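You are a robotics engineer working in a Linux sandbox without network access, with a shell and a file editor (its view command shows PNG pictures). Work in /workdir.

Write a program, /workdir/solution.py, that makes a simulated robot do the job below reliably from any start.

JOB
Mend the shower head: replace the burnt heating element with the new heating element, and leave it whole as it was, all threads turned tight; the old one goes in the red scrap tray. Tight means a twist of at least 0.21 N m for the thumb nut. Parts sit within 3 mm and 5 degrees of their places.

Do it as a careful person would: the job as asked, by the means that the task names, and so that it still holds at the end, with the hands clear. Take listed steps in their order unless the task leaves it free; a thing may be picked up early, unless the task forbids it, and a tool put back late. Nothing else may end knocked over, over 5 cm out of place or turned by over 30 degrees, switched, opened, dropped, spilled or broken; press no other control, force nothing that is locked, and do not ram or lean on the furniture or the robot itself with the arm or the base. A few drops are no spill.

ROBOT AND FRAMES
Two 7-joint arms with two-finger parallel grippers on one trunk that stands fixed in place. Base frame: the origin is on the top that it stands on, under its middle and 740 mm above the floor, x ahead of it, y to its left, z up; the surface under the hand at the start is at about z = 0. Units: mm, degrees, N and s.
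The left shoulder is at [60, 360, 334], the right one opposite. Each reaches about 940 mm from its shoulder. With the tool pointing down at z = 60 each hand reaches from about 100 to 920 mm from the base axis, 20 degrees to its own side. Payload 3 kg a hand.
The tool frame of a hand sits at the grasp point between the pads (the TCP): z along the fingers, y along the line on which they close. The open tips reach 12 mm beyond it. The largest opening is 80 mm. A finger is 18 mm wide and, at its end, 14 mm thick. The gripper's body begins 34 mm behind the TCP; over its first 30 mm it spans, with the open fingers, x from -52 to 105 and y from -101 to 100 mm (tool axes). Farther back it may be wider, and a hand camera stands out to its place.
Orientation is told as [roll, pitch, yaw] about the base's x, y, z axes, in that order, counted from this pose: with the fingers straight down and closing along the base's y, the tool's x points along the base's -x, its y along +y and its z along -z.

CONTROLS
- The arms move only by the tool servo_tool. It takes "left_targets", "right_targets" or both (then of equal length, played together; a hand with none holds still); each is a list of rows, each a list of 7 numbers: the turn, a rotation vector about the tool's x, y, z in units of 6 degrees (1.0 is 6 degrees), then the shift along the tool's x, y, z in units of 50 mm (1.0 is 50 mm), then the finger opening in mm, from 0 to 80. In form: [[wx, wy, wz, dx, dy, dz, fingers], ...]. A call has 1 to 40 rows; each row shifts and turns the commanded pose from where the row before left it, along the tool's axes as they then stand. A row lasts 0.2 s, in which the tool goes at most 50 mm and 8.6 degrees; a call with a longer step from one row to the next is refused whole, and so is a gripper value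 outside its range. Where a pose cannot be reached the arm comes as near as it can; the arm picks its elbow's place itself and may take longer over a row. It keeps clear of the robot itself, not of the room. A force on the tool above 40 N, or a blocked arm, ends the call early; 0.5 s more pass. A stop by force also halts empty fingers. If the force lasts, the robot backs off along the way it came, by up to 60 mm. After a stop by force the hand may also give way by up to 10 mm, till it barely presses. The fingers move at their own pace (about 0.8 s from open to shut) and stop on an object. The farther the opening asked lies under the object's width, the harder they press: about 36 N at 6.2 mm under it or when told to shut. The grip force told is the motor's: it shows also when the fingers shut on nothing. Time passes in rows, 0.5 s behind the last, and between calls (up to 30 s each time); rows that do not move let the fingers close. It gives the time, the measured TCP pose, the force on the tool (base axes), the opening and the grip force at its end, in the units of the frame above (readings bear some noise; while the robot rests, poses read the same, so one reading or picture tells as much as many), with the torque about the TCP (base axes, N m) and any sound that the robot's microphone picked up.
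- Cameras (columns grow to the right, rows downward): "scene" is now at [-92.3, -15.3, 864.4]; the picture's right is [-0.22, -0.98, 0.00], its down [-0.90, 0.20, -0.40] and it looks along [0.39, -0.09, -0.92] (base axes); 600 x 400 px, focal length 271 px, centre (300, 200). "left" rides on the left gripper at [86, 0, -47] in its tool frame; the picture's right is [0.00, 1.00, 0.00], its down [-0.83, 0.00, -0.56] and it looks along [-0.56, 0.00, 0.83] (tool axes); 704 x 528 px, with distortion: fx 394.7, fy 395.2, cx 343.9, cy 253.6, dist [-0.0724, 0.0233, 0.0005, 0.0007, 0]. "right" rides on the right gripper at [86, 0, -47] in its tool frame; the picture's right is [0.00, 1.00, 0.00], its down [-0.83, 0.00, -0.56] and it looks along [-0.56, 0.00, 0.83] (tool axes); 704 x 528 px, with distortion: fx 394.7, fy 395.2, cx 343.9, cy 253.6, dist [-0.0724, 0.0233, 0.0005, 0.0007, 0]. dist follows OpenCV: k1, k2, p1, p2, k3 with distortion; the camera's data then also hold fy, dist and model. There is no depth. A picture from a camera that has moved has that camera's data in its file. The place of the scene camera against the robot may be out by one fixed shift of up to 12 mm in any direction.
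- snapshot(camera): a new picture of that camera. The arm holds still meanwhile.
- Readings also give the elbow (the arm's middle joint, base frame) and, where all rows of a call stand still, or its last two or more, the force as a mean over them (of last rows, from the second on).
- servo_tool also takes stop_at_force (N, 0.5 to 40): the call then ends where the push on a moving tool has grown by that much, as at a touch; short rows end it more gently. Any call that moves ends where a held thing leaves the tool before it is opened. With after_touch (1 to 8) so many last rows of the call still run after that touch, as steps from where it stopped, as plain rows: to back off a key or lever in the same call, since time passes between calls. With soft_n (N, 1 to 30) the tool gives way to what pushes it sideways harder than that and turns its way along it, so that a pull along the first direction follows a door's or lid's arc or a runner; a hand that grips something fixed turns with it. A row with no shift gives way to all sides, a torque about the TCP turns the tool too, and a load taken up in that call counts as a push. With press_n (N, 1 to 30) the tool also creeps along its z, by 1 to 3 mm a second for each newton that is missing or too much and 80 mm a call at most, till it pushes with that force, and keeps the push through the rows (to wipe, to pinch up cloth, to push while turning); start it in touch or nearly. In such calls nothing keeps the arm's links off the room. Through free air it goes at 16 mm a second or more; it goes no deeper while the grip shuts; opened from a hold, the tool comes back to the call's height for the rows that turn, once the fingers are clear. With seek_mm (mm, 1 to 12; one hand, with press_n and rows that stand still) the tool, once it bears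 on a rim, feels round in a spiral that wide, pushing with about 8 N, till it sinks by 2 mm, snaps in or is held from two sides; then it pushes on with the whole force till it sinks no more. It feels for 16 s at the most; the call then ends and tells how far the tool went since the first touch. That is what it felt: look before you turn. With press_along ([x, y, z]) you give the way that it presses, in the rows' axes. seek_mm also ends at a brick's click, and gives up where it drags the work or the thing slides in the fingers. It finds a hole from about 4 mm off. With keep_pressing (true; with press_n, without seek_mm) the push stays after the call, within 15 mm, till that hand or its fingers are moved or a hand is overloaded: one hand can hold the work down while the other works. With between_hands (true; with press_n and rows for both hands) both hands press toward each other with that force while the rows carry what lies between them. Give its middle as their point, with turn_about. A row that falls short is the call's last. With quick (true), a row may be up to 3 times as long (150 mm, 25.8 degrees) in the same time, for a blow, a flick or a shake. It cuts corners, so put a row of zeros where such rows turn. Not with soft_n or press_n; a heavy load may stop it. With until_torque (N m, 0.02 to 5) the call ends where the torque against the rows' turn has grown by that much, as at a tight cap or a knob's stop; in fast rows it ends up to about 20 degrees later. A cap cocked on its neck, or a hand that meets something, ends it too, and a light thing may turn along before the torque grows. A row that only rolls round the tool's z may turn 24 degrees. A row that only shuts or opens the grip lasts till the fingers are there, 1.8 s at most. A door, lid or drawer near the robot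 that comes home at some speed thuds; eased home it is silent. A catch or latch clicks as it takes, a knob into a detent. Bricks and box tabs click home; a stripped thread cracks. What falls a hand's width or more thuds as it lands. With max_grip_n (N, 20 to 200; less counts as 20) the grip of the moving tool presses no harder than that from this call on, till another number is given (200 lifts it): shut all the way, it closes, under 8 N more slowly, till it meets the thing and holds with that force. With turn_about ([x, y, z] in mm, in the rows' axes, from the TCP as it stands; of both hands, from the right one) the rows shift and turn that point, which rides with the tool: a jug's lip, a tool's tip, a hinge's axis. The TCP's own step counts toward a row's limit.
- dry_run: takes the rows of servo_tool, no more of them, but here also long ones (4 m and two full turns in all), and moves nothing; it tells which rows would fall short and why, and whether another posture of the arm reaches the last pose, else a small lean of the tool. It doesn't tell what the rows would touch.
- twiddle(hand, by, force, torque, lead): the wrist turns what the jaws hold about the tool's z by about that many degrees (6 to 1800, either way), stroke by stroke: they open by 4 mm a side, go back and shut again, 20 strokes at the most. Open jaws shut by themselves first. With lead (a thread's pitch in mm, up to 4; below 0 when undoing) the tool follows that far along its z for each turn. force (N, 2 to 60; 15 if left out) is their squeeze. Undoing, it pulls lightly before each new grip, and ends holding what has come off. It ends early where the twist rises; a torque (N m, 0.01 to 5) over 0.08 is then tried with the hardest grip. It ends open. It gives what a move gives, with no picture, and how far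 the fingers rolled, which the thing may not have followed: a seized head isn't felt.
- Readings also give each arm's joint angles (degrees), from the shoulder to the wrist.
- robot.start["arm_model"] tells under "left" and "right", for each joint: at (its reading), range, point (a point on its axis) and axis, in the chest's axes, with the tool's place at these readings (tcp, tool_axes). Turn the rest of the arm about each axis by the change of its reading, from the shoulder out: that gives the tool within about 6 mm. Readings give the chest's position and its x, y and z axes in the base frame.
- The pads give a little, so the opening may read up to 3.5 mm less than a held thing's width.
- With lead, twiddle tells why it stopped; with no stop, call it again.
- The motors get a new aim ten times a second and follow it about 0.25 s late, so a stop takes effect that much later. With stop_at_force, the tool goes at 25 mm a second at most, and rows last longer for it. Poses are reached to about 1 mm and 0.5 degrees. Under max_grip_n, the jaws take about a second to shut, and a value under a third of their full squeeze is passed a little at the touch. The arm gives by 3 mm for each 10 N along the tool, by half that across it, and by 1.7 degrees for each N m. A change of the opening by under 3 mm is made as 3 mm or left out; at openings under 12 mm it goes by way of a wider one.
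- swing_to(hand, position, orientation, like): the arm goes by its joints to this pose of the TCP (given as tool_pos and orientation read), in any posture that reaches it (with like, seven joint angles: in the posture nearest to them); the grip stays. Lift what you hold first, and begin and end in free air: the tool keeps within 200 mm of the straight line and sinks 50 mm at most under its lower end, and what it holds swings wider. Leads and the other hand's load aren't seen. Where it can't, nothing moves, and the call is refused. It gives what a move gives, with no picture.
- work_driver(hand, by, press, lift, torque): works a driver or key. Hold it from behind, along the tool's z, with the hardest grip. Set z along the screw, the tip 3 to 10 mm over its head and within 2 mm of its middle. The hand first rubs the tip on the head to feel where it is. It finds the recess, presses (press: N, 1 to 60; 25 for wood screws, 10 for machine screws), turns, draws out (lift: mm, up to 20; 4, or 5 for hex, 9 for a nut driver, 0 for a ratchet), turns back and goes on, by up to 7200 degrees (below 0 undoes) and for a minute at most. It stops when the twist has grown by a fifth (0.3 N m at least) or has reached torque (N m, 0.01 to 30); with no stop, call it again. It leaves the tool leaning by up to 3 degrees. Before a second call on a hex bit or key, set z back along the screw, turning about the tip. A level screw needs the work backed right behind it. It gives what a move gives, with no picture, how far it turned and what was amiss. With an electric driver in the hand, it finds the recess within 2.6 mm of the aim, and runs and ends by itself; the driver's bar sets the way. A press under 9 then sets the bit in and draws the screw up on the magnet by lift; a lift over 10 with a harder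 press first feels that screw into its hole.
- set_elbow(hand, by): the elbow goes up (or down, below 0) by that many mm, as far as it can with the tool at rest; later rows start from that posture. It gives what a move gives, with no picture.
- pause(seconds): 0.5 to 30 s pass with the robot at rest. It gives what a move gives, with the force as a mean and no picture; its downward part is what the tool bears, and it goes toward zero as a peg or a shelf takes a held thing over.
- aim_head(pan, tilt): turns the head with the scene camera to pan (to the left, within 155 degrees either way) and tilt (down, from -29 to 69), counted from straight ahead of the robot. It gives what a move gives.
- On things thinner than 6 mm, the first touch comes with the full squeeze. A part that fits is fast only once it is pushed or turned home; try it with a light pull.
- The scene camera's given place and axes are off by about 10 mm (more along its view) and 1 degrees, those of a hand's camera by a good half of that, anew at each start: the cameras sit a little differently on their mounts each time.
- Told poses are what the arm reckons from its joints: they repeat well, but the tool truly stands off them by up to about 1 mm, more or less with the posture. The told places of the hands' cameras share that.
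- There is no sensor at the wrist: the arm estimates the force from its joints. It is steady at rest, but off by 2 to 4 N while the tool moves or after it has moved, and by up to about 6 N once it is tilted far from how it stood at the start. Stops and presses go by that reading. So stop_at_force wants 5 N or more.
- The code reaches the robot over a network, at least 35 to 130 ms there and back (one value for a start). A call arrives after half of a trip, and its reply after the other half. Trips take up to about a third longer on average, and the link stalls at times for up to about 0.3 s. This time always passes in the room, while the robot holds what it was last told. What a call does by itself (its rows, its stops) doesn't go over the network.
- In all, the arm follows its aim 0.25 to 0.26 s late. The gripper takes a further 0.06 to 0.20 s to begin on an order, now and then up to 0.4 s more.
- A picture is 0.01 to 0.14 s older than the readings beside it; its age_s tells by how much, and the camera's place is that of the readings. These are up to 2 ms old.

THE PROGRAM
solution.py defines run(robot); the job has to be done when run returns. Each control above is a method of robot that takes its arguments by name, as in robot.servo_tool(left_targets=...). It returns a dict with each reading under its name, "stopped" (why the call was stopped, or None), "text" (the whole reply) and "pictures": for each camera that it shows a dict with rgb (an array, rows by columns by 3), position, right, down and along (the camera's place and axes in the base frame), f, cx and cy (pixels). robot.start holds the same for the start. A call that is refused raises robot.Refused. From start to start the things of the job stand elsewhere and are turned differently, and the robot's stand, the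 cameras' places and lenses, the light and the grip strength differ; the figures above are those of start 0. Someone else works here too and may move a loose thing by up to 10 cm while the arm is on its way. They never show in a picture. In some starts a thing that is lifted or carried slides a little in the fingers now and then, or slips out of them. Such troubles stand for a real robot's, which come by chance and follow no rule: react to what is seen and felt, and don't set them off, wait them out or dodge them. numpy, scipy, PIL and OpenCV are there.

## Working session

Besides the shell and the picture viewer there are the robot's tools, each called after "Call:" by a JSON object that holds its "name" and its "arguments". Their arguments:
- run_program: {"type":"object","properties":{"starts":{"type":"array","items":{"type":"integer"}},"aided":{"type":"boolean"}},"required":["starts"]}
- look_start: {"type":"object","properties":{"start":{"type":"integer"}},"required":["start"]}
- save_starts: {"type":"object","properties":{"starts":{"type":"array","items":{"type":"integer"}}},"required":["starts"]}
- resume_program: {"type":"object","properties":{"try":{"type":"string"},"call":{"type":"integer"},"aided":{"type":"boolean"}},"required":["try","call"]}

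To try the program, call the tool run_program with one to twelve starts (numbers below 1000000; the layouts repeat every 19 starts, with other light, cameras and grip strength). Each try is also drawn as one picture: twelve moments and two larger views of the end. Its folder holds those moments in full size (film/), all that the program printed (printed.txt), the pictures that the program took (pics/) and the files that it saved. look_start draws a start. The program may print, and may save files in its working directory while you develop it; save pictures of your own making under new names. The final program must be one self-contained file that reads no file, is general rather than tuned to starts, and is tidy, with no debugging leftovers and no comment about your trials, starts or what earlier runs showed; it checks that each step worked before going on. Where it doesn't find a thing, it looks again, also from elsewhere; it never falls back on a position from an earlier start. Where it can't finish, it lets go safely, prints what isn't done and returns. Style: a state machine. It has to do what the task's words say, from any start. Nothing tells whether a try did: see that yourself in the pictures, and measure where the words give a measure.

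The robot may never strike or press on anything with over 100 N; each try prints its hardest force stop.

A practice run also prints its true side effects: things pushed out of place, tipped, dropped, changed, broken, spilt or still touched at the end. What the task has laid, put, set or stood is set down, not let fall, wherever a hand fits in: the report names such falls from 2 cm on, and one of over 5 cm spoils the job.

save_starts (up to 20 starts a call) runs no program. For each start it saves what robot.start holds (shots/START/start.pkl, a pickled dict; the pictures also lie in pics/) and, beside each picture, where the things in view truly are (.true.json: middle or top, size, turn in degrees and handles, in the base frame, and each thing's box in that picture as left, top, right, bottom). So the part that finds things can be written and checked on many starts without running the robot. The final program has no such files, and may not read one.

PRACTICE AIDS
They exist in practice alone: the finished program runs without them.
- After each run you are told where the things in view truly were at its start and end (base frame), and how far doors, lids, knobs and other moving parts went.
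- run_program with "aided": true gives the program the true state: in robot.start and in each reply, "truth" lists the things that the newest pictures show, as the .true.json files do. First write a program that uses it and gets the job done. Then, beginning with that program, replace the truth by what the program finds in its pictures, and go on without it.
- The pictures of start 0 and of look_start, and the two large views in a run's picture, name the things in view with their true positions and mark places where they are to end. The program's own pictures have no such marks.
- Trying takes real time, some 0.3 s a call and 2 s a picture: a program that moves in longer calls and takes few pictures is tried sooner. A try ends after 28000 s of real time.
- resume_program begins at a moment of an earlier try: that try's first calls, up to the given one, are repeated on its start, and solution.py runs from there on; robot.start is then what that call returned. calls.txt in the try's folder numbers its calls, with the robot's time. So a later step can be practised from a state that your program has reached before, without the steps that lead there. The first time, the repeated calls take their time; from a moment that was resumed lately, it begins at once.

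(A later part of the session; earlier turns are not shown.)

```bash
cd /workdir; cat src/f_job.py
```

```text
# --------------------------------------------------------------------------- the job

HOVER = 75.0          # the hand looks at a part from this far above its grasp
NUT_GRIP = 28.0       # N; the jaws slip round the nut before they can harm its thread
NUT_TWIST = 0.33      # N m, with a margin over TIGHT for the error of the reading
PATIENCE = 12         # moves and searches for one part, or setbacks in all, before the job is given up


class State(Enum):
    SURVEY = auto()
    CALIBRATE = auto()
    MAP = auto()
    LOOK_ROUND = auto()
    SEARCH = auto()
    CHOOSE = auto()
    APPROACH = auto()
    GRASP = auto()
    UNSCREW = auto()
    CARRY = auto()
    SET_DOWN = auto()
    FIT = auto()
    SCREW = auto()
    PRESS = auto()
    LET_GO = auto()
    BACK_OFF = auto()
    FINISH = auto()
    GIVE_UP = auto()
    END = auto()


class Job:
    """The state machine. Each state is a method that returns the next state."""

    def __init__(self, robot):
        self.robot = robot
        self.arms = [Arm(robot, 'left'), Arm(robot, 'right')]
        self.scene_mount = np.zeros(6)
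        self.rough_head = None
        self.world = None
        self.move = None            # the move under way
        self.barred = []            # (arm, tool pose) at which an arm has been blocked
        self.efforts = Counter()    # moves and searches for each part
        self.troubles = []

    def run(self):
        state = State.SURVEY
        while state is not State.END:
            try:
                state = getattr(self, state.name.lower())()
            except Dropped:
                self.world.trail[self.move.part] = self.move.arm.pose.at
                state = self.setback('it slipped out of the fingers', State.BACK_OFF)
            except (Blocked, self.robot.Refused) as error:
                if self.move:
                    arm = self.move.arm
                    self.barred.append((arm, self.move.release if arm.holding else self.move.grasp))
                state = self.setback(error, State.BACK_OFF)

    def setback(self, what, then):
        self.troubles.append(f'{self.move.part.name}: {what}' if self.move else str(what))
        print(self.troubles[-1])
        return then if len(self.troubles) <= PATIENCE else State.GIVE_UP

    def rest(self):
        for arm in self.arms:
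            arm.rest()

    def overview(self):
        """A picture of the whole bench, with the arms out of the way."""
        self.rest()
        return View(self.robot.snapshot(camera='scene')['pictures']['scene'], self.scene_mount)

    def survey(self):
        """Find the shower head."""
        self.scene_mount = np.zeros(6)
        self.robot.aim_head(pan=(0, 20, -20)[len(self.troubles) % 3], tilt=65)
        self.rough_head = find_head(self.overview())
        if self.rough_head is None:
            return self.setback('the shower head is not to be seen', State.SURVEY)
        return State.CALIBRATE

    def calibrate(self):
        """Let each hand's camera measure the spray head from several sides."""
        for arm in self.arms:
            self.rest()
            arm.mount, arm.head, sightings = np.zeros(6), None, []
            guess = upright(*self.rough_head[:2], SPRAY.seat)
            for tilt, swivel in ((0, -125), (SLANT, -35), (SLANT, 35), (0, 125), (0, 60), (SLANT, 0), (0, -60)):
                stance = arm.stance(guess.at * LEVEL + (TRAVEL + 10) * UP, tilt, swivel)
                if len(sightings) < 4 and arm.can_reach(stance):
                    arm.go(stance)
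                    view = arm.look()
                    found = find_nozzles(view, guess, 15 if sightings else 39)
                    if found:
                        sightings.append((view, *found))
                        guess = upright(*found[0].at[:2], SPRAY.seat)
            if len(sightings) >= 2:
                arm.mount, arm.head = calibrate(sightings)
        if all(arm.head is None for arm in self.arms):
            return self.setback('the hands cannot make out the spray head', State.SURVEY)
        return State.MAP

    def map(self):
        """Find the tray, the new element and the free room on the bench."""
        arms = [arm for arm in self.arms if arm.head is not None]
        head = np.mean([arm.head for arm in arms], axis=0)
        view = self.overview()
        self.scene_mount[3:] = (head - self.rough_head) @ view.told.axes
        view.remount(self.scene_mount)
        tray = find_tray(view, BENCH_MIDDLE, 600)
        if tray is None:
            return self.setback('the scrap tray is not to be seen', State.SURVEY)
        element = find_standing(view, ELEMENT, 600)
        loose = [(tray.at, 70)] + ([(element.pose.at, ELEMENT.radius)] if element else [])
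        self.world = World(arms, Bench(view, head, loose, [arm.shoulder for arm in self.arms]), head, tray)
        if element:
            self.world.note(element)
        return State.CHOOSE

    def look_round(self):
        """See whether the tray and the loose parts are still where they were."""
        self.move = None
        view, world = self.overview(), self.world
        world.tray = find_tray(view, BENCH_MIDDLE, 600) or world.tray
        for part, pose in list(world.loose.items()):
            if is_bare(view, pose(part.middle), part.radius + 8):
                print(f'The {part.name} has been moved.')
                world.forget(part)
        return State.CHOOSE

    def search(self):
        """Look for a missing part with a hand's camera: where it last was, where the scene camera shows its
        colour, at the head, and then all over the bench."""
        world, part = self.world, self.world.missing()[0]
        self.efforts[part] += 1
        hints = [spot for spot in colour_spots(self.overview(), part, BENCH_MIDDLE + part.middle, 650)
                 if world.can_lie_at(spot, [post[:2] for post in world.posts(but=part)])]
        skyline = world.skyline(part)
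        sweep = level_grid(BENCH_MIDDLE, 120, 480, 240).reshape(-1, 3)
        for spot in [world.trail.get(part, world.head), *hints[:2], world.head, *sweep]:
            for arm, stops in world.vantages(skyline, spot):
                for other in self.arms:
                    if other is not arm:
                        other.rest()
                if arm.can_reach(*stops):
                    arm.go(*stops)
                    view = arm.look()
                    seen = best_of(seen for form in ((CORE, CHAMBER) if part is CORE else (part,))
                                   for seen in world.find(view, form, arm.head, spot, 220))
                    if seen:
                        world.note(seen)
                        return State.CHOOSE
                    break
        return self.setback(f'the {part.name} is not to be found', State.GIVE_UP)

    def choose(self):
        """Pick the next part, and an arm and a way for it."""
        self.move = None
        self.rest()
        world = self.world
        if max(self.efforts.values(), default=0) > PATIENCE:
            return self.setback(f'the {self.efforts.most_common(1)[0][0].name} does not go to its place', State.GIVE_UP)
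        if world.missing():
            return State.SEARCH
        tasks = world.tasks()
        if not tasks:
            return State.FINISH
        for part, goal in tasks:
            self.move = self.first_in_reach(part, world.moves(part, goal))
            if self.move:
                self.efforts[part] += 1
                return State.APPROACH
        then = State.LOOK_ROUND if self.barred else State.GIVE_UP
        self.barred = []
        return self.setback(f'no hand can get at the {tasks[0][0].name}', then)

    def first_in_reach(self, part, moves):
        """The first of these moves that the arm can make from where it is, or None."""
        world, barred = self.world, list(self.barred)
        skyline = world.skyline(part)
        for move in moves:
            arm = move.arm
            ends = [move.release] if arm.holding else [move.grasp, move.release]
            if any(other is arm and alike(end, tool, 15) for other, tool in barred for end in ends):
                continue
            there = [] if arm.holding else [*world.crossing(arm, skyline, arm.aim, move.grasp), move.grasp]
            if arm.can_reach(*there, *world.carrying(move, skyline, [arm.aim, *there][-1]), move.release):
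                return move
            barred.append((arm, move.grasp if there and not arm.can_reach(*there) else move.release))
        return None

    def see(self, arm, part, expected):
        """A sighting of the part at or near the pose expected, or None."""
        view = arm.look()
        there = sighting(view, part, expected, 9, (3, 3, 0, 0, 0, 10))
        return best_of([there, *self.world.find(view, part, arm.head, expected.at, 110)])

    def approach(self):
        """Go above the part and see where exactly it is."""
        move, world = self.move, self.world
        arm, part = move.arm, move.part
        arm.opening = opening_for(part)
        expected = world.pose_of(part)
        if part in world.stack:
            move.grasp = move.grasp.shifted(arm.head - world.head)
        hover = move.grasp.shifted(HOVER * UP)
        arm.go(*world.crossing(arm, world.skyline(part), arm.aim, hover), hover)
        if part in world.stack:
            return State.GRASP
        seen = self.see(arm, part, expected)
        if seen is None:
            world.forget(part)
            return self.setback('it is not where it was', State.LOOK_ROUND)
        world.note(seen)
        pose = seen.pose
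        if stands(pose) and stands(expected):
            change = upright(*(pose(part.hold * UP) - expected(part.hold * UP)))
        else:
            change = pose @ expected.inverse()
        if not alike(change @ move.grasp, move.grasp, 8 if stands(pose) else 15) or change.lean > 10:
            return State.CHOOSE
        move.grasp = change @ move.grasp
        return State.GRASP

    def grasp(self):
        arm, part, grasp = self.move.arm, self.move.part, self.move.grasp
        self.world.forget(part)
        if arm.feel(grasp.shifted(10 * UP), force=10, step=4) > 3 or arm.feel(grasp, force=10) > 3:
            raise Blocked('the fingers met something on the way down')
        arm.grip(part)
        on_thread = part is NUT and self.world.place_of(grasp.at) is Place.ROD
        return State.UNSCREW if on_thread else State.CARRY

    def regrip_nut(self, arm, swivel, force):
        """Open, roll the wrist back to that swivel and take the nut again."""
        arm.open(NUT.width + 12)
        arm.roll(arm.polar(arm.aim)[5] - swivel)
        height = np.clip(arm.aim.at[2], NUT.seat + NUT.hold, THREAD_START + NUT.hold)
        arm.go(arm.stance(arm.head * LEVEL + height * UP, 0, swivel))
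        arm.grip(NUT, force)
        arm.head = arm.head + 0.3 * (arm.pose.at - arm.head) * LEVEL   # the nut draws the jaws to the true axis

    def unscrew(self):
        """Undo the nut stroke by stroke, till a light pull lifts it."""
        arm = self.move.arm
        for _ in range(16):
            self.regrip_nut(arm, -STROKE / 2, 200)
            arm.roll(-STROKE, sink=-THREAD_PITCH * STROKE / 360)
            if arm.aim.at[2] - NUT.hold > THREAD_START - 1:
                held = arm.aim
                if arm.feel(held.shifted(6 * UP), force=9) > -2 and not arm.reply['stopped']:
                    return State.CARRY
                arm.slide(held, pace=4)
        raise Blocked('it does not come off its thread')

    def carry(self):
        """Lift the part clear and bring it over its goal."""
        move, arm = self.move, self.move.arm
        if move.goal is Place.ROD:
            move.release = move.release.shifted(arm.head - self.world.head)
        arm.slide(arm.aim.shifted(12 * UP), pace=4)
        on_rod = self.world.place_of(arm.aim.at) is Place.ROD
        start = Pose(arm.aim.at, move.grasp.axes) if move.part is NUT and on_rod else arm.aim
        above, over = self.world.carrying(move, self.world.skyline(move.part), start)
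        arm.go(Pose(above.at, arm.aim.axes), above, pace=25)
        arm.go(over, pace=35)
        return State.FIT if move.goal is Place.ROD else State.SET_DOWN

    def set_down(self):
        """Lower the part till it touches."""
        arm, release = self.move.arm, self.move.release
        if arm.feel(release.shifted(15 * UP), force=8, step=4) > 3:
            raise Blocked('something is in the way')
        arm.feel(release.shifted(-12 * UP))
        return State.LET_GO

    def fit(self):
        """Thread the part on the rod and bring it down to its seat."""
        arm, part = self.move.arm, self.move.part
        seat = THREAD_START if part is NUT else part.seat
        home = self.move.release.shifted((seat - part.seat) * UP)
        arm.go(home.shifted((ROD_TOP + 8 - seat) * UP), pace=10)
        for width in (4, 4, 4, 7, 7, 7):
            if arm.feel(home.shifted(-8 * UP)) < 8 + 6:
                return {NUT: State.SCREW, CAP: State.PRESS}.get(part, State.LET_GO)
            stuck = arm.pose.at[2]
            arm.seek(width)
            if arm.pose.at[2] < stuck - 3:
                home = home.shifted(0.7 * (arm.pose.at - home.at) * LEVEL)
            arm.slide(at_height(home, arm.pose.at[2] + 2), pace=3)
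        arm.go(home.shifted((ROD_TOP + 12 - seat) * UP), pace=10)
        raise Blocked('it does not go down the rod')

    def screw(self):
        """Run the nut down its thread, and tighten it."""
        arm = self.move.arm
        for _ in range(16):
            self.regrip_nut(arm, STROKE / 2, NUT_GRIP)
            ran_on = arm.roll(STROKE, sink=THREAD_PITCH * STROKE / 360, until_torque=0.35)
            if (not ran_on or arm.aim.at[2] < NUT.seat + NUT.hold) and self.tighten(arm):
                return State.LET_GO
        raise Blocked('it does not come tight')

    def tighten(self, arm):
        """Turn the nut in small steps; True once it has been felt to resist with NUT_TWIST."""
        arm.open(NUT.width + 12)
        arm.roll(arm.polar(arm.aim)[5] - 60)
        arm.roll(15, step=5)
        idle = arm.reads('ft_torque')[2]     # the wrist's own drag in this direction
        arm.grip(NUT, NUT_GRIP)
        for _ in range(20):
            arm.roll(3)
            if arm.reads('ft_torque')[2] - idle > NUT_TWIST:
                return True
        return False

    def press(self):
        """Press the cap, harder each time, till it snaps on."""
        arm = self.move.arm
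        touch = arm.pose
        for force in (16, 24, 33):
            if not arm.snapped:
                arm.slide(touch.shifted(UP), pace=3)
                arm.feel(touch.shifted(-14 * UP), force=force, step=0.7)
        if not arm.snapped:
            raise Blocked('it does not snap on')
        return State.LET_GO

    def let_go(self):
        """Open, rise, and see that the part is where it was put."""
        move, world = self.move, self.world
        arm, part = move.arm, move.part
        arm.open(opening_for(part))
        arm.go(arm.aim.shifted(HOVER * UP), pace=20)
        world.trail[part] = move.put.at
        level = {Place.ROD: part.seat, Place.TRAY: TRAY_FLOOR}.get(move.goal, 0)
        seen = self.see(arm, part, settled(part, move.put, level))
        if seen is None:
            return self.setback('it is not where it was put', State.LOOK_ROUND)
        if move.goal is Place.ROD and math.dist(seen.pose.at, move.put.at) < 4 and seen.pose.lean < 5:
            world.stack += (part,)
        else:
            world.note(seen)
        return State.LOOK_ROUND

    def back_off(self):
        """After a mishap: take what the hand holds to a free place, or else let go where it is."""
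        if self.world is None:
            return State.SURVEY
        move = self.move
        if move and move.arm.holding:
            arm = move.arm
            threaded = self.world.place_of(arm.pose.at) is Place.ROD and (arm.pose @ move.in_hand).at[2] < ROD_TOP
            escape = None if threaded else self.first_in_reach(move.part, self.world.escapes(move))
            if escape:
                self.move = escape
                return State.CARRY
        self.release()
        return State.LOOK_ROUND

    def release(self):
        """Lower what a hand holds till it rests on something, and open."""
        if self.move:
            arm = self.move.arm
            if arm.holding:
                arm.feel(at_height(arm.aim, 10))
            arm.open(opening_for(self.move.part))

    def finish(self):
        print('The shower head is mended, and the burnt element lies in the scrap tray.')
        return State.END

    def give_up(self):
        for step in (self.release, self.rest):
            try:
                step()
            except (Dropped, Blocked, self.robot.Refused) as error:
                print(f'While letting go: {error}')
        print(f'Given up: {self.troubles[-1]}.')
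        if self.world is None or BURNT in self.world.stack:
            print('Not done: the burnt element is still in the shower head.')
        if self.world:
            print('Not in the head:', ', '.join(part.name for part in self.world.mended if part not in self.world.stack))
        return State.END


def run(robot):
    Job(robot).run()
```

```bash
cd /workdir; cat src/a_parts.py src/c_room.py src/d_arm.py
```

```text
"""Mend the shower head: take it apart, swap the heating element, build it up again."""
import math
from collections import Counter
from copy import copy
from dataclasses import dataclass, replace
from enum import Enum, auto
from functools import cached_property

import cv2
import numpy as np
from scipy.optimize import least_squares
from scipy.spatial.transform import Rotation

UP = np.array([0.0, 0.0, 1.0])
LEVEL = 1 - UP
BENCH_MIDDLE = np.array([250.0, 0.0, 0.0])


# --------------------------------------------------------------------------- geometry

def turn(vector):
    """The rotation matrix of a rotation vector in degrees."""
    return Rotation.from_rotvec(vector, degrees=True).as_matrix()


def circle(count):
    """That many level unit vectors, evenly spread."""
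    angles = np.linspace(0, 2 * np.pi, count, endpoint=False)
    return np.column_stack([np.cos(angles), np.sin(angles), np.zeros(count)])


def unit(vector):
    return vector / np.maximum(np.linalg.norm(vector, axis=-1, keepdims=True), 1e-9)


@dataclass(eq=False)
class Pose:
    """A place and its axes (as columns). A part's place is the middle of its foot."""
    at: np.ndarray
    axes: np.ndarray

    def __call__(self, points):
        return self.at + np.asarray(points) @ self.axes.T

    def __matmul__(self, other):
        return Pose(self(other.at), self.axes @ other.axes)

    def inverse(self):
        return Pose(-self.at @ self.axes, self.axes.T)

    def shifted(self, by):
        return Pose(self.at + by, self.axes)

    @property
    def lean(self):
        """Degrees between its z axis and the vertical."""
        return math.degrees(math.acos(np.clip(self.axes[2, 2], -1, 1)))


def upright(x, y, z=0.0):
    return Pose(np.array([x, y, z], float), np.eye(3))


# --------------------------------------------------------------------------- the parts

@dataclass(frozen=True)
class Part:
    """A turned part. Heights count from its foot."""
    name: str
    colours: tuple
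    profile: tuple   # outline as (radius, height) corners, from the hole in its foot to the hole in its top
    leans: tuple     # the angles to the vertical at which it can come to rest
    seat: float      # height of its foot above the bench when it sits in the head
    hold: float      # height of the grasp point
    width: float     # width at the grasp point
    tilt: float      # the hand's tilt at the head: a part deep on the rod needs the palm out of the way

    @property
    def radius(self):
        return max(radius for radius, _ in self.profile)

    @property
    def height(self):
        return self.profile[-1][1]

    @property
    def middle(self):
        return self.height / 2 * UP

    @cached_property
    def corners(self):
        """Points on the circles that the profile's corners draw."""
        return np.vstack([radius * circle(40) + height * UP for radius, height in self.profile])

    @property
    def reversible(self):
        return 180 not in self.leans

    def bottom(self, pose):
        """The height of its lowest point at that pose."""
        return pose(self.corners)[:, 2].min()

    def resting(self, at, lean=0.0, heading=0.0):
        """Its pose with the middle above `at` and resting at that level, the top leaning toward `heading`."""
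        axes = turn(heading * UP) @ turn([0, lean, 0])
        pose = Pose(at - axes @ self.middle, axes)
        return pose.shifted((at[2] - self.bottom(pose)) * UP)


SLANT = 47.0
TUBE = ((20.5, 0), (23.5, 0), (23.5, 44), (21.5, 47))
SPOOL = ((4.7, 0), (17.5, 0), (17.5, 42), (4.7, 42))
CAP = Part('end cap', ('blue',), ((4.2, 0), (10, 0), (10, 14.3), (0, 17.8)), (0, 90, 141, 180), 166, 14, 20, 0)
NUT = Part('thumb nut', ('brass',), ((4.8, 0), (15.6, 0), (15.6, 11.8), (4.8, 11.8)), (0, 90), 152, 13.7, 31, 0)
SPRAY = Part('spray head', ('pale',), ((53, 0), (56, 0), (56, 44), (51, 50.5), (14, 50.5), (14, 64), (5, 64)),
             (0, 90, 180), 88, 64.2, 28, 0)
FILTER = Part('filter screen', ('blue',), ((5.2, 0), (40, 0), (40, 3), (12, 3), (12, 16), (5.2, 16)),
              (0, 180), 118, 19.3, 24, SLANT)
RING = Part('seal ring', ('red',), ((4.5, 0), (19, 0), (19, 9), (4.5, 9)), (0, 90), 109, 16.5, 38, SLANT)
CHAMBER = Part('heating chamber', ('pale', 'grey'), (*TUBE, (5, 47)), (0, 90, 180), 62, 37, 47, SLANT)
CORE = Part('heating chamber with its seal ring', ('red', 'pale', 'grey'), (*TUBE, (19, 47), (19, 56), (4.5, 56)),
            (0, 90, 180), 62, 37, 47, SLANT)   # the ring clings to the chamber, so the two are moved as one
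BURNT = Part('burnt heating element', ('dark',), SPOOL, (0, 90), 62, 37, 35, SLANT)
ELEMENT = Part('new heating element', ('pale', 'brass'), SPOOL, (0, 90), 62, 36, 35, SLANT)

ROD_TOP = 178.0
BOWL_RADIUS, BOWL_RIM = 56.0, 88.0
PIPE_TOP, PIPE_REACH = 78.0, 170.0                  # the pipe and its flange, from the head's axis
THREAD_PITCH, THREAD_START = 1.25, 160.0            # the nut's foot meets the thread at that height
TIGHT = 0.21                                        # N m
TRAY_SIZE, TRAY_RIM, TRAY_FLOOR = (100.0, 120.0), 28.0, 4.0
NOZZLE_RADII = np.array([22.0, 29.0, 36.0, 43.0])   # circles of nozzles on the spray head
NOZZLE_LEVEL = 50.5                                 # their height above its foot

# --------------------------------------------------------------------------- room for the hand

def box_points(*spans):
    """Points on the faces of a box with these spans along x, y and z."""
    ticks = [np.linspace(low, high, math.ceil((high - low) / 15) + 1) for low, high in spans]
    points = np.stack(np.meshgrid(*ticks), -1).reshape(-1, 3)
    return points[np.any((points == np.min(spans, axis=1)) | (points == np.max(spans, axis=1)), axis=1)]


WRIST = np.array([0.0, 0.0, -207.0])   # where the last two joints meet, in the tool's frame
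GRIPPER = np.vstack([box_points((-21, 21), (-101, 101), (-126, -34)),   # body
                     box_points((-31, 31), (-50, 50), (-126, -85)),     # its thicker middle
                     box_points((-52, -30), (-20, 20), (-85, -45)),     # box on its back
                     box_points((70, 105), (-22, 22), (-80, -38)),      # camera
                     *(55 * circle(12) - depth * UP for depth in (130, 160, 190, 220, 250, 275))])
WRIST_BULGE = np.vstack([65 * circle(12) - 25 * UP, 35 * circle(12) - 62 * UP])


def hand_points(at, axes, opening, shoulder):
    """Points on the hand and wrist, for arrays of tool places and axes."""
    finger = np.vstack([box_points((-9, 9), (opening / 2, opening / 2 + 14), (-8, 12)),
                        box_points((-9, 9), (opening / 2 + 8, opening / 2 + 26), (-34, -20))])
    rigid = at[:, None] + np.vstack([GRIPPER, finger, finger * [1, -1, 1]]) @ axes.transpose(0, 2, 1)
    wrist, along = at + axes @ WRIST, axes[:, :, 2]
    forearm = (0.8 * shoulder + 0.2 * wrist) * [1, 1, 0] + 640 * UP - wrist
    bulge = wrist + 88 * unit(forearm - along * np.sum(forearm * along, axis=1, keepdims=True))
    return np.concatenate([rigid, bulge[:, None] + WRIST_BULGE], axis=1)


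def widened(heights, beside, above):
    """A height map with a margin beside and above all that stands on the bench."""
    return cv2.dilate(heights + np.float32(above) * (heights > 0), disc(beside / Bench.CELL))


class Bench:
    """How high the fixed things stand on the bench, on a grid, and where its mat lies bare."""
    CELL = 4.0
    GRID = level_grid(np.array([320.0, 0, 0]), 480, 800, CELL)

    def __init__(self, view, head, loose, shoulders):
        """From a scene picture; `loose` lists (place, radius) of the things that will be tracked apart."""
        bare = view.shows(['mat'], self.GRID) > 0.5
        for at, radius in loose:
            bare |= self.distance(at) < radius + 25
        bare = cv2.morphologyEx(bare.astype(np.uint8), cv2.MORPH_CLOSE, disc(1))
        _, patch, sizes, _ = cv2.connectedComponentsWithStats(cv2.morphologyEx(bare, cv2.MORPH_OPEN, disc(2)))
        bare = (patch > 0) & (sizes[patch, 4] > 1500)
        # The furniture begins where the mat ends; gaps between its legs and the head's outline do not count.
        ahead = self.GRID[..., 0]
        front = np.maximum(np.max(ahead * bare, axis=0), head[0] + 110).astype(np.float32)[None]
        front = cv2.morphologyEx(front, cv2.MORPH_OPEN, np.ones((1, 41), np.uint8))
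        depth = ahead - cv2.morphologyEx(front, cv2.MORPH_CLOSE, np.ones((1, 15), np.uint8)) + 8
        pipe = ~bare & (self.distance(head) < PIPE_REACH) & (ahead > head[0] + BOWL_RADIUS)
        self.furniture = np.where(depth > 0, np.minimum(120 + 1.1 * depth, 275), PIPE_TOP * pipe).astype(np.float32)
        # The arms keep clear of the robot's mast and of each other's feet by themselves; it is only tight there.
        self.robot = np.float32(900) * (self.distance(np.zeros(3)) < 90)
        for shoulder in shoulders:
            self.robot[self.distance(shoulder) < 125] = 400
        free = bare & (self.furniture + self.robot == 0)
        self.elbow_room = self.CELL * cv2.distanceTransform(free.astype(np.uint8), cv2.DIST_L2, 5)
        self.open = (cv2.dilate(free.astype(np.uint8), disc(8)) > 0) & (self.furniture + self.robot == 0)

    def distance(self, point):
        return np.hypot(self.GRID[..., 0] - point[0], self.GRID[..., 1] - point[1])

    def read(self, values, points):
        cells = np.round((points[..., :2] - self.GRID[0, 0, :2]) / self.CELL).astype(int)
        return values[np.clip(cells[..., 0], 0, values.shape[0] - 1), np.clip(cells[..., 1], 0, values.shape[1] - 1)]

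    def is_open(self, point):
        """Whether a loose part can be there."""
        return self.read(self.open, point)

    def skyline(self, posts, tray, level):
        """The least height for the hand, with three growing margins, among what stands higher than `level`:
        the furniture, the tray and posts given as (place, radius, top)."""
        heights = self.furniture
        for at, radius, top in posts:
            heights = np.maximum(heights, np.float32(top) * (self.distance(at) < radius + 1))
        if tray is not None:
            over = np.all(np.abs(tray.inverse()(self.GRID)[..., :2]) < np.array(TRAY_SIZE) / 2, axis=2)
            heights = np.maximum(heights, np.float32(TRAY_RIM) * over)
        heights = heights * (heights > level + 1)
        return widened(heights, 6, 4), widened(heights, 14, 7), widened(heights, 26, 12)

    def crowding(self, skyline, points):
        """For each set of hand points: 0 with room to spare, more in a narrow place, infinite where it touches."""
        touches, *tight = (np.any(points[..., 2] < self.read(heights, points) + 0.5, axis=-1)
                           for heights in (*skyline, self.robot))
        return np.where(touches, np.inf, np.sum(tight, axis=0))

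    def headroom(self, skyline, points):
        """How far these points must be raised to pass over everything."""
        return np.max(self.read(skyline[-1], points) - points[..., 2])


# --------------------------------------------------------------------------- the arms

FINGERS_DOWN = np.diag([-1.0, 1.0, -1.0])
TRAVEL = 225.0   # an empty hand crosses the bench at this height
REST_POSTURE = [0, -40, 0, 126, 0, 94, 0]   # joint angles with the elbow straight back
STROKE = 270.0   # degrees that the wrist rolls in one stroke on the nut


class Dropped(Exception):
    """The part has left the fingers."""


class Blocked(Exception):
    """A move met something or fell short."""


def tool_axes(angles):
    """The tool's axes for [roll, pitch, yaw], or for an array of them."""
    return Rotation.from_euler('xyz', angles, degrees=True).as_matrix() @ FINGERS_DOWN


def wrapped(angle):
    return (angle + 180) % 360 - 180


def level_axes(tool):
    """Upright axes whose y is the line on which the fingers close."""
    across = unit(tool.axes[:, 1] * LEVEL)
    return np.column_stack([np.cross(across, UP), across, UP])


def at_height(pose, height):
    return Pose(np.append(pose.at[:2], height), pose.axes)


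class Arm:
    """One arm with its gripper and its camera."""

    def __init__(self, robot, side):
        self.robot, self.side = robot, side
        model = robot.start['arm_model'][side]
        self.shoulder = np.array(robot.start['chest position']) + model['point'][1]
        self.reply = robot.start
        self.aim = self.pose          # the commanded pose, from which rows count
        self.opening = 80.0
        self.holding = None           # the part in the fingers
        self.snapped = False          # a snap has been heard since the fingers last shut
        self.mount = np.zeros(6)      # its camera's mounting error
        self.head = None              # the head's axis as this arm sees it
        self.resting = False

    def reads(self, name):
        return np.array(self.reply[f'{self.side}_{name}'], float)

    @property
    def pose(self):
        return Pose(self.reads('tool_pos'), tool_axes(self.reads('orientation')))

    @property
    def gap(self):
        return float(self.reads('finger_gap'))

    def look(self):
        return View(self.robot.snapshot(camera=self.side)['pictures'][self.side], self.mount)

    def bearing(self, at):
        """The yaw of the line from the shoulder to a point."""
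        return np.degrees(np.arctan2(at[..., 1] - self.shoulder[1], at[..., 0] - self.shoulder[0]))

    def stance(self, at, tilt=0.0, swivel=0.0):
        """The tool at a point, tilted with the fingers back toward the shoulder, and swivelled from there."""
        return Pose(np.array(at, float), tool_axes([0, tilt, self.bearing(at) + swivel]))

    def polar(self, pose):
        """A pose as distance and bearing from the shoulder, height, roll, tilt and swivel."""
        roll, tilt, yaw = Rotation.from_matrix(pose.axes @ FINGERS_DOWN).as_euler('xyz', degrees=True)
        bearing = self.bearing(pose.at)
        return np.array([math.dist(pose.at[:2], self.shoulder[:2]), bearing, pose.at[2], roll, tilt,
                         wrapped(yaw - bearing)])

    def between(self, start, end, shares):
        """Poses on the way between two; the way bends round the shoulder, which keeps it in reach."""
        first = self.polar(start)
        way = first + np.outer(shares, self.polar(end) - first)
        distance, bearing, height, roll, tilt, swivel = way.T
        places = np.column_stack([self.shoulder[0] + distance * np.cos(np.radians(bearing)),
                                  self.shoulder[1] + distance * np.sin(np.radians(bearing)), height])
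        return [Pose(*pose) for pose in zip(places, tool_axes(np.column_stack([roll, tilt, bearing + swivel])))]

    def rows(self, poses, start=None):
        steps = [before.inverse() @ after for before, after in zip([start or self.aim, *poses], poses)]
        return [[*map(float, Rotation.from_matrix(step.axes).as_rotvec(degrees=True) / 6), *map(float, step.at / 50),
                 self.opening] for step in steps]

    def route(self, stops, pace):
        """Poses through the stops, at most `pace` mm and 8 degrees apart, easing in and out of each."""
        poses = []
        for start, end in zip([self.aim, *stops], stops):
            fine = np.array(self.rows(self.between(start, end, np.linspace(0.1, 1, 10)), start))
            count = 10 * max(np.linalg.norm(fine[:, :3], axis=1).max() * 6 / 8,
                             np.linalg.norm(fine[:, 3:6], axis=1).max() * 50 / pace)
            weights = np.array([0.3, 0.7, *[1.0] * max(0, math.ceil(count - 2)), 0.7, 0.3] if count > 0.3 else [1.0])
            poses += self.between(start, end, np.cumsum(weights) / weights.sum())
        return poses

    def can_reach(self, *stops):
        poses = [pose for start, end in zip([self.aim, *stops], stops)
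                 for pose in self.between(start, end, [1 / 4, 2 / 4, 3 / 4, 1])]
        try:
            return 'every row is in reach' in self.robot.dry_run(**{f'{self.side}_targets': self.rows(poses)})['text']
        except self.robot.Refused:
            return False

    def send(self, rows, **options):
        """Play rows; True if they all ran. A stop that was not asked for is raised."""
        self.resting = False
        for first in range(0, len(rows), 40):
            batch = rows[first:first + 40]
            self.reply = self.robot.servo_tool(**{f'{self.side}_targets': batch}, **options)
            for row in np.array(batch, float):
                self.aim = self.aim @ Pose(50 * row[3:6], turn(6 * row[:3]))
            self.snapped |= any('heard' in line and 'snap' in line for line in self.reply['text'].splitlines())
            short = 'out of reach' in self.reply['text']
            if self.reply['stopped'] or short or 'press_n' in options:
                self.aim = self.pose
            if self.holding and self.gap < self.holding.width - 8:
                self.holding = None
                raise Dropped()
            if short or (self.reply['stopped'] and not options):
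                raise Blocked(self.reply['stopped'] or 'a pose is out of reach')
            if self.reply['stopped']:
                return False
        return True

    def slide(self, *stops, pace):
        """Move without feeling for a touch."""
        self.send(self.rows(self.route(stops, pace)))

    def go(self, *stops, pace=45.0):
        """Move to a pose in free air."""
        self.slide(*stops, pace=pace)
        drift = self.aim.inverse() @ self.pose   # rows are counted from the aim, so keep it true
        self.aim = self.aim @ Pose(0.3 * drift.at, turn(0.3 * Rotation.from_matrix(drift.axes).as_rotvec(degrees=True)))

    def feel(self, goal, force=6.0, step=2.0):
        """Move in short steps till something is touched; returns how far above the goal the tool ended."""
        count = math.ceil(math.dist(goal.at, self.aim.at) / step + 1e-6)
        self.send(self.rows(self.between(self.aim, goal, np.arange(1, count + 1) / count)), stop_at_force=force)
        return self.pose.at[2] - goal.at[2]

    def seek(self, width):
        """Press down and feel round for the hole."""
        self.send([[0, 0, 0, 0, 0, 0, self.opening]] * 3, press_n=8, seek_mm=width,
                  press_along=[float(x) for x in -UP @ self.aim.axes])

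    def roll(self, angle, sink=0.0, step=24.0, **options):
        """Roll about the tool's z while sinking along it; True if nothing ended the roll early."""
        count = math.ceil(abs(angle) / step)
        return self.send([[0, 0, angle / count / 6, 0, 0, sink / count / 50, self.opening]] * count, **options)

    def grip(self, part, force=200):
        """Shut the fingers on the part."""
        self.opening, self.snapped = 0.0, False
        self.send(self.rows([self.aim]), max_grip_n=force)
        if not -6 < self.gap - part.width < 2.5:
            raise Blocked(f'the fingers shut to {self.gap:.0f} mm')
        self.holding = part

    def open(self, opening):
        self.holding, self.opening = None, float(opening)
        self.send(self.rows([self.aim]))

    def rest(self):
        """Up in front of its own shoulder, clear of the bench and of the other arm."""
        if self.resting:
            return
        aside = self.stance(self.shoulder * LEVEL + [320, 0, 540])
        if self.aim.at[2] < TRAVEL - 10:
            self.go(at_height(self.aim, TRAVEL))
        self.opening = 80.0
        for stops in ([aside], [at_height(self.aim, 400), aside], [at_height(self.aim, 300)]):
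            if self.can_reach(*stops):
                self.go(*stops)
                break
        self.reply = self.robot.swing_to(hand=self.side, position=aside.at.tolist(), orientation=[0, 0, 0],
                                         like=REST_POSTURE)
        self.aim, self.resting = aside, True
```

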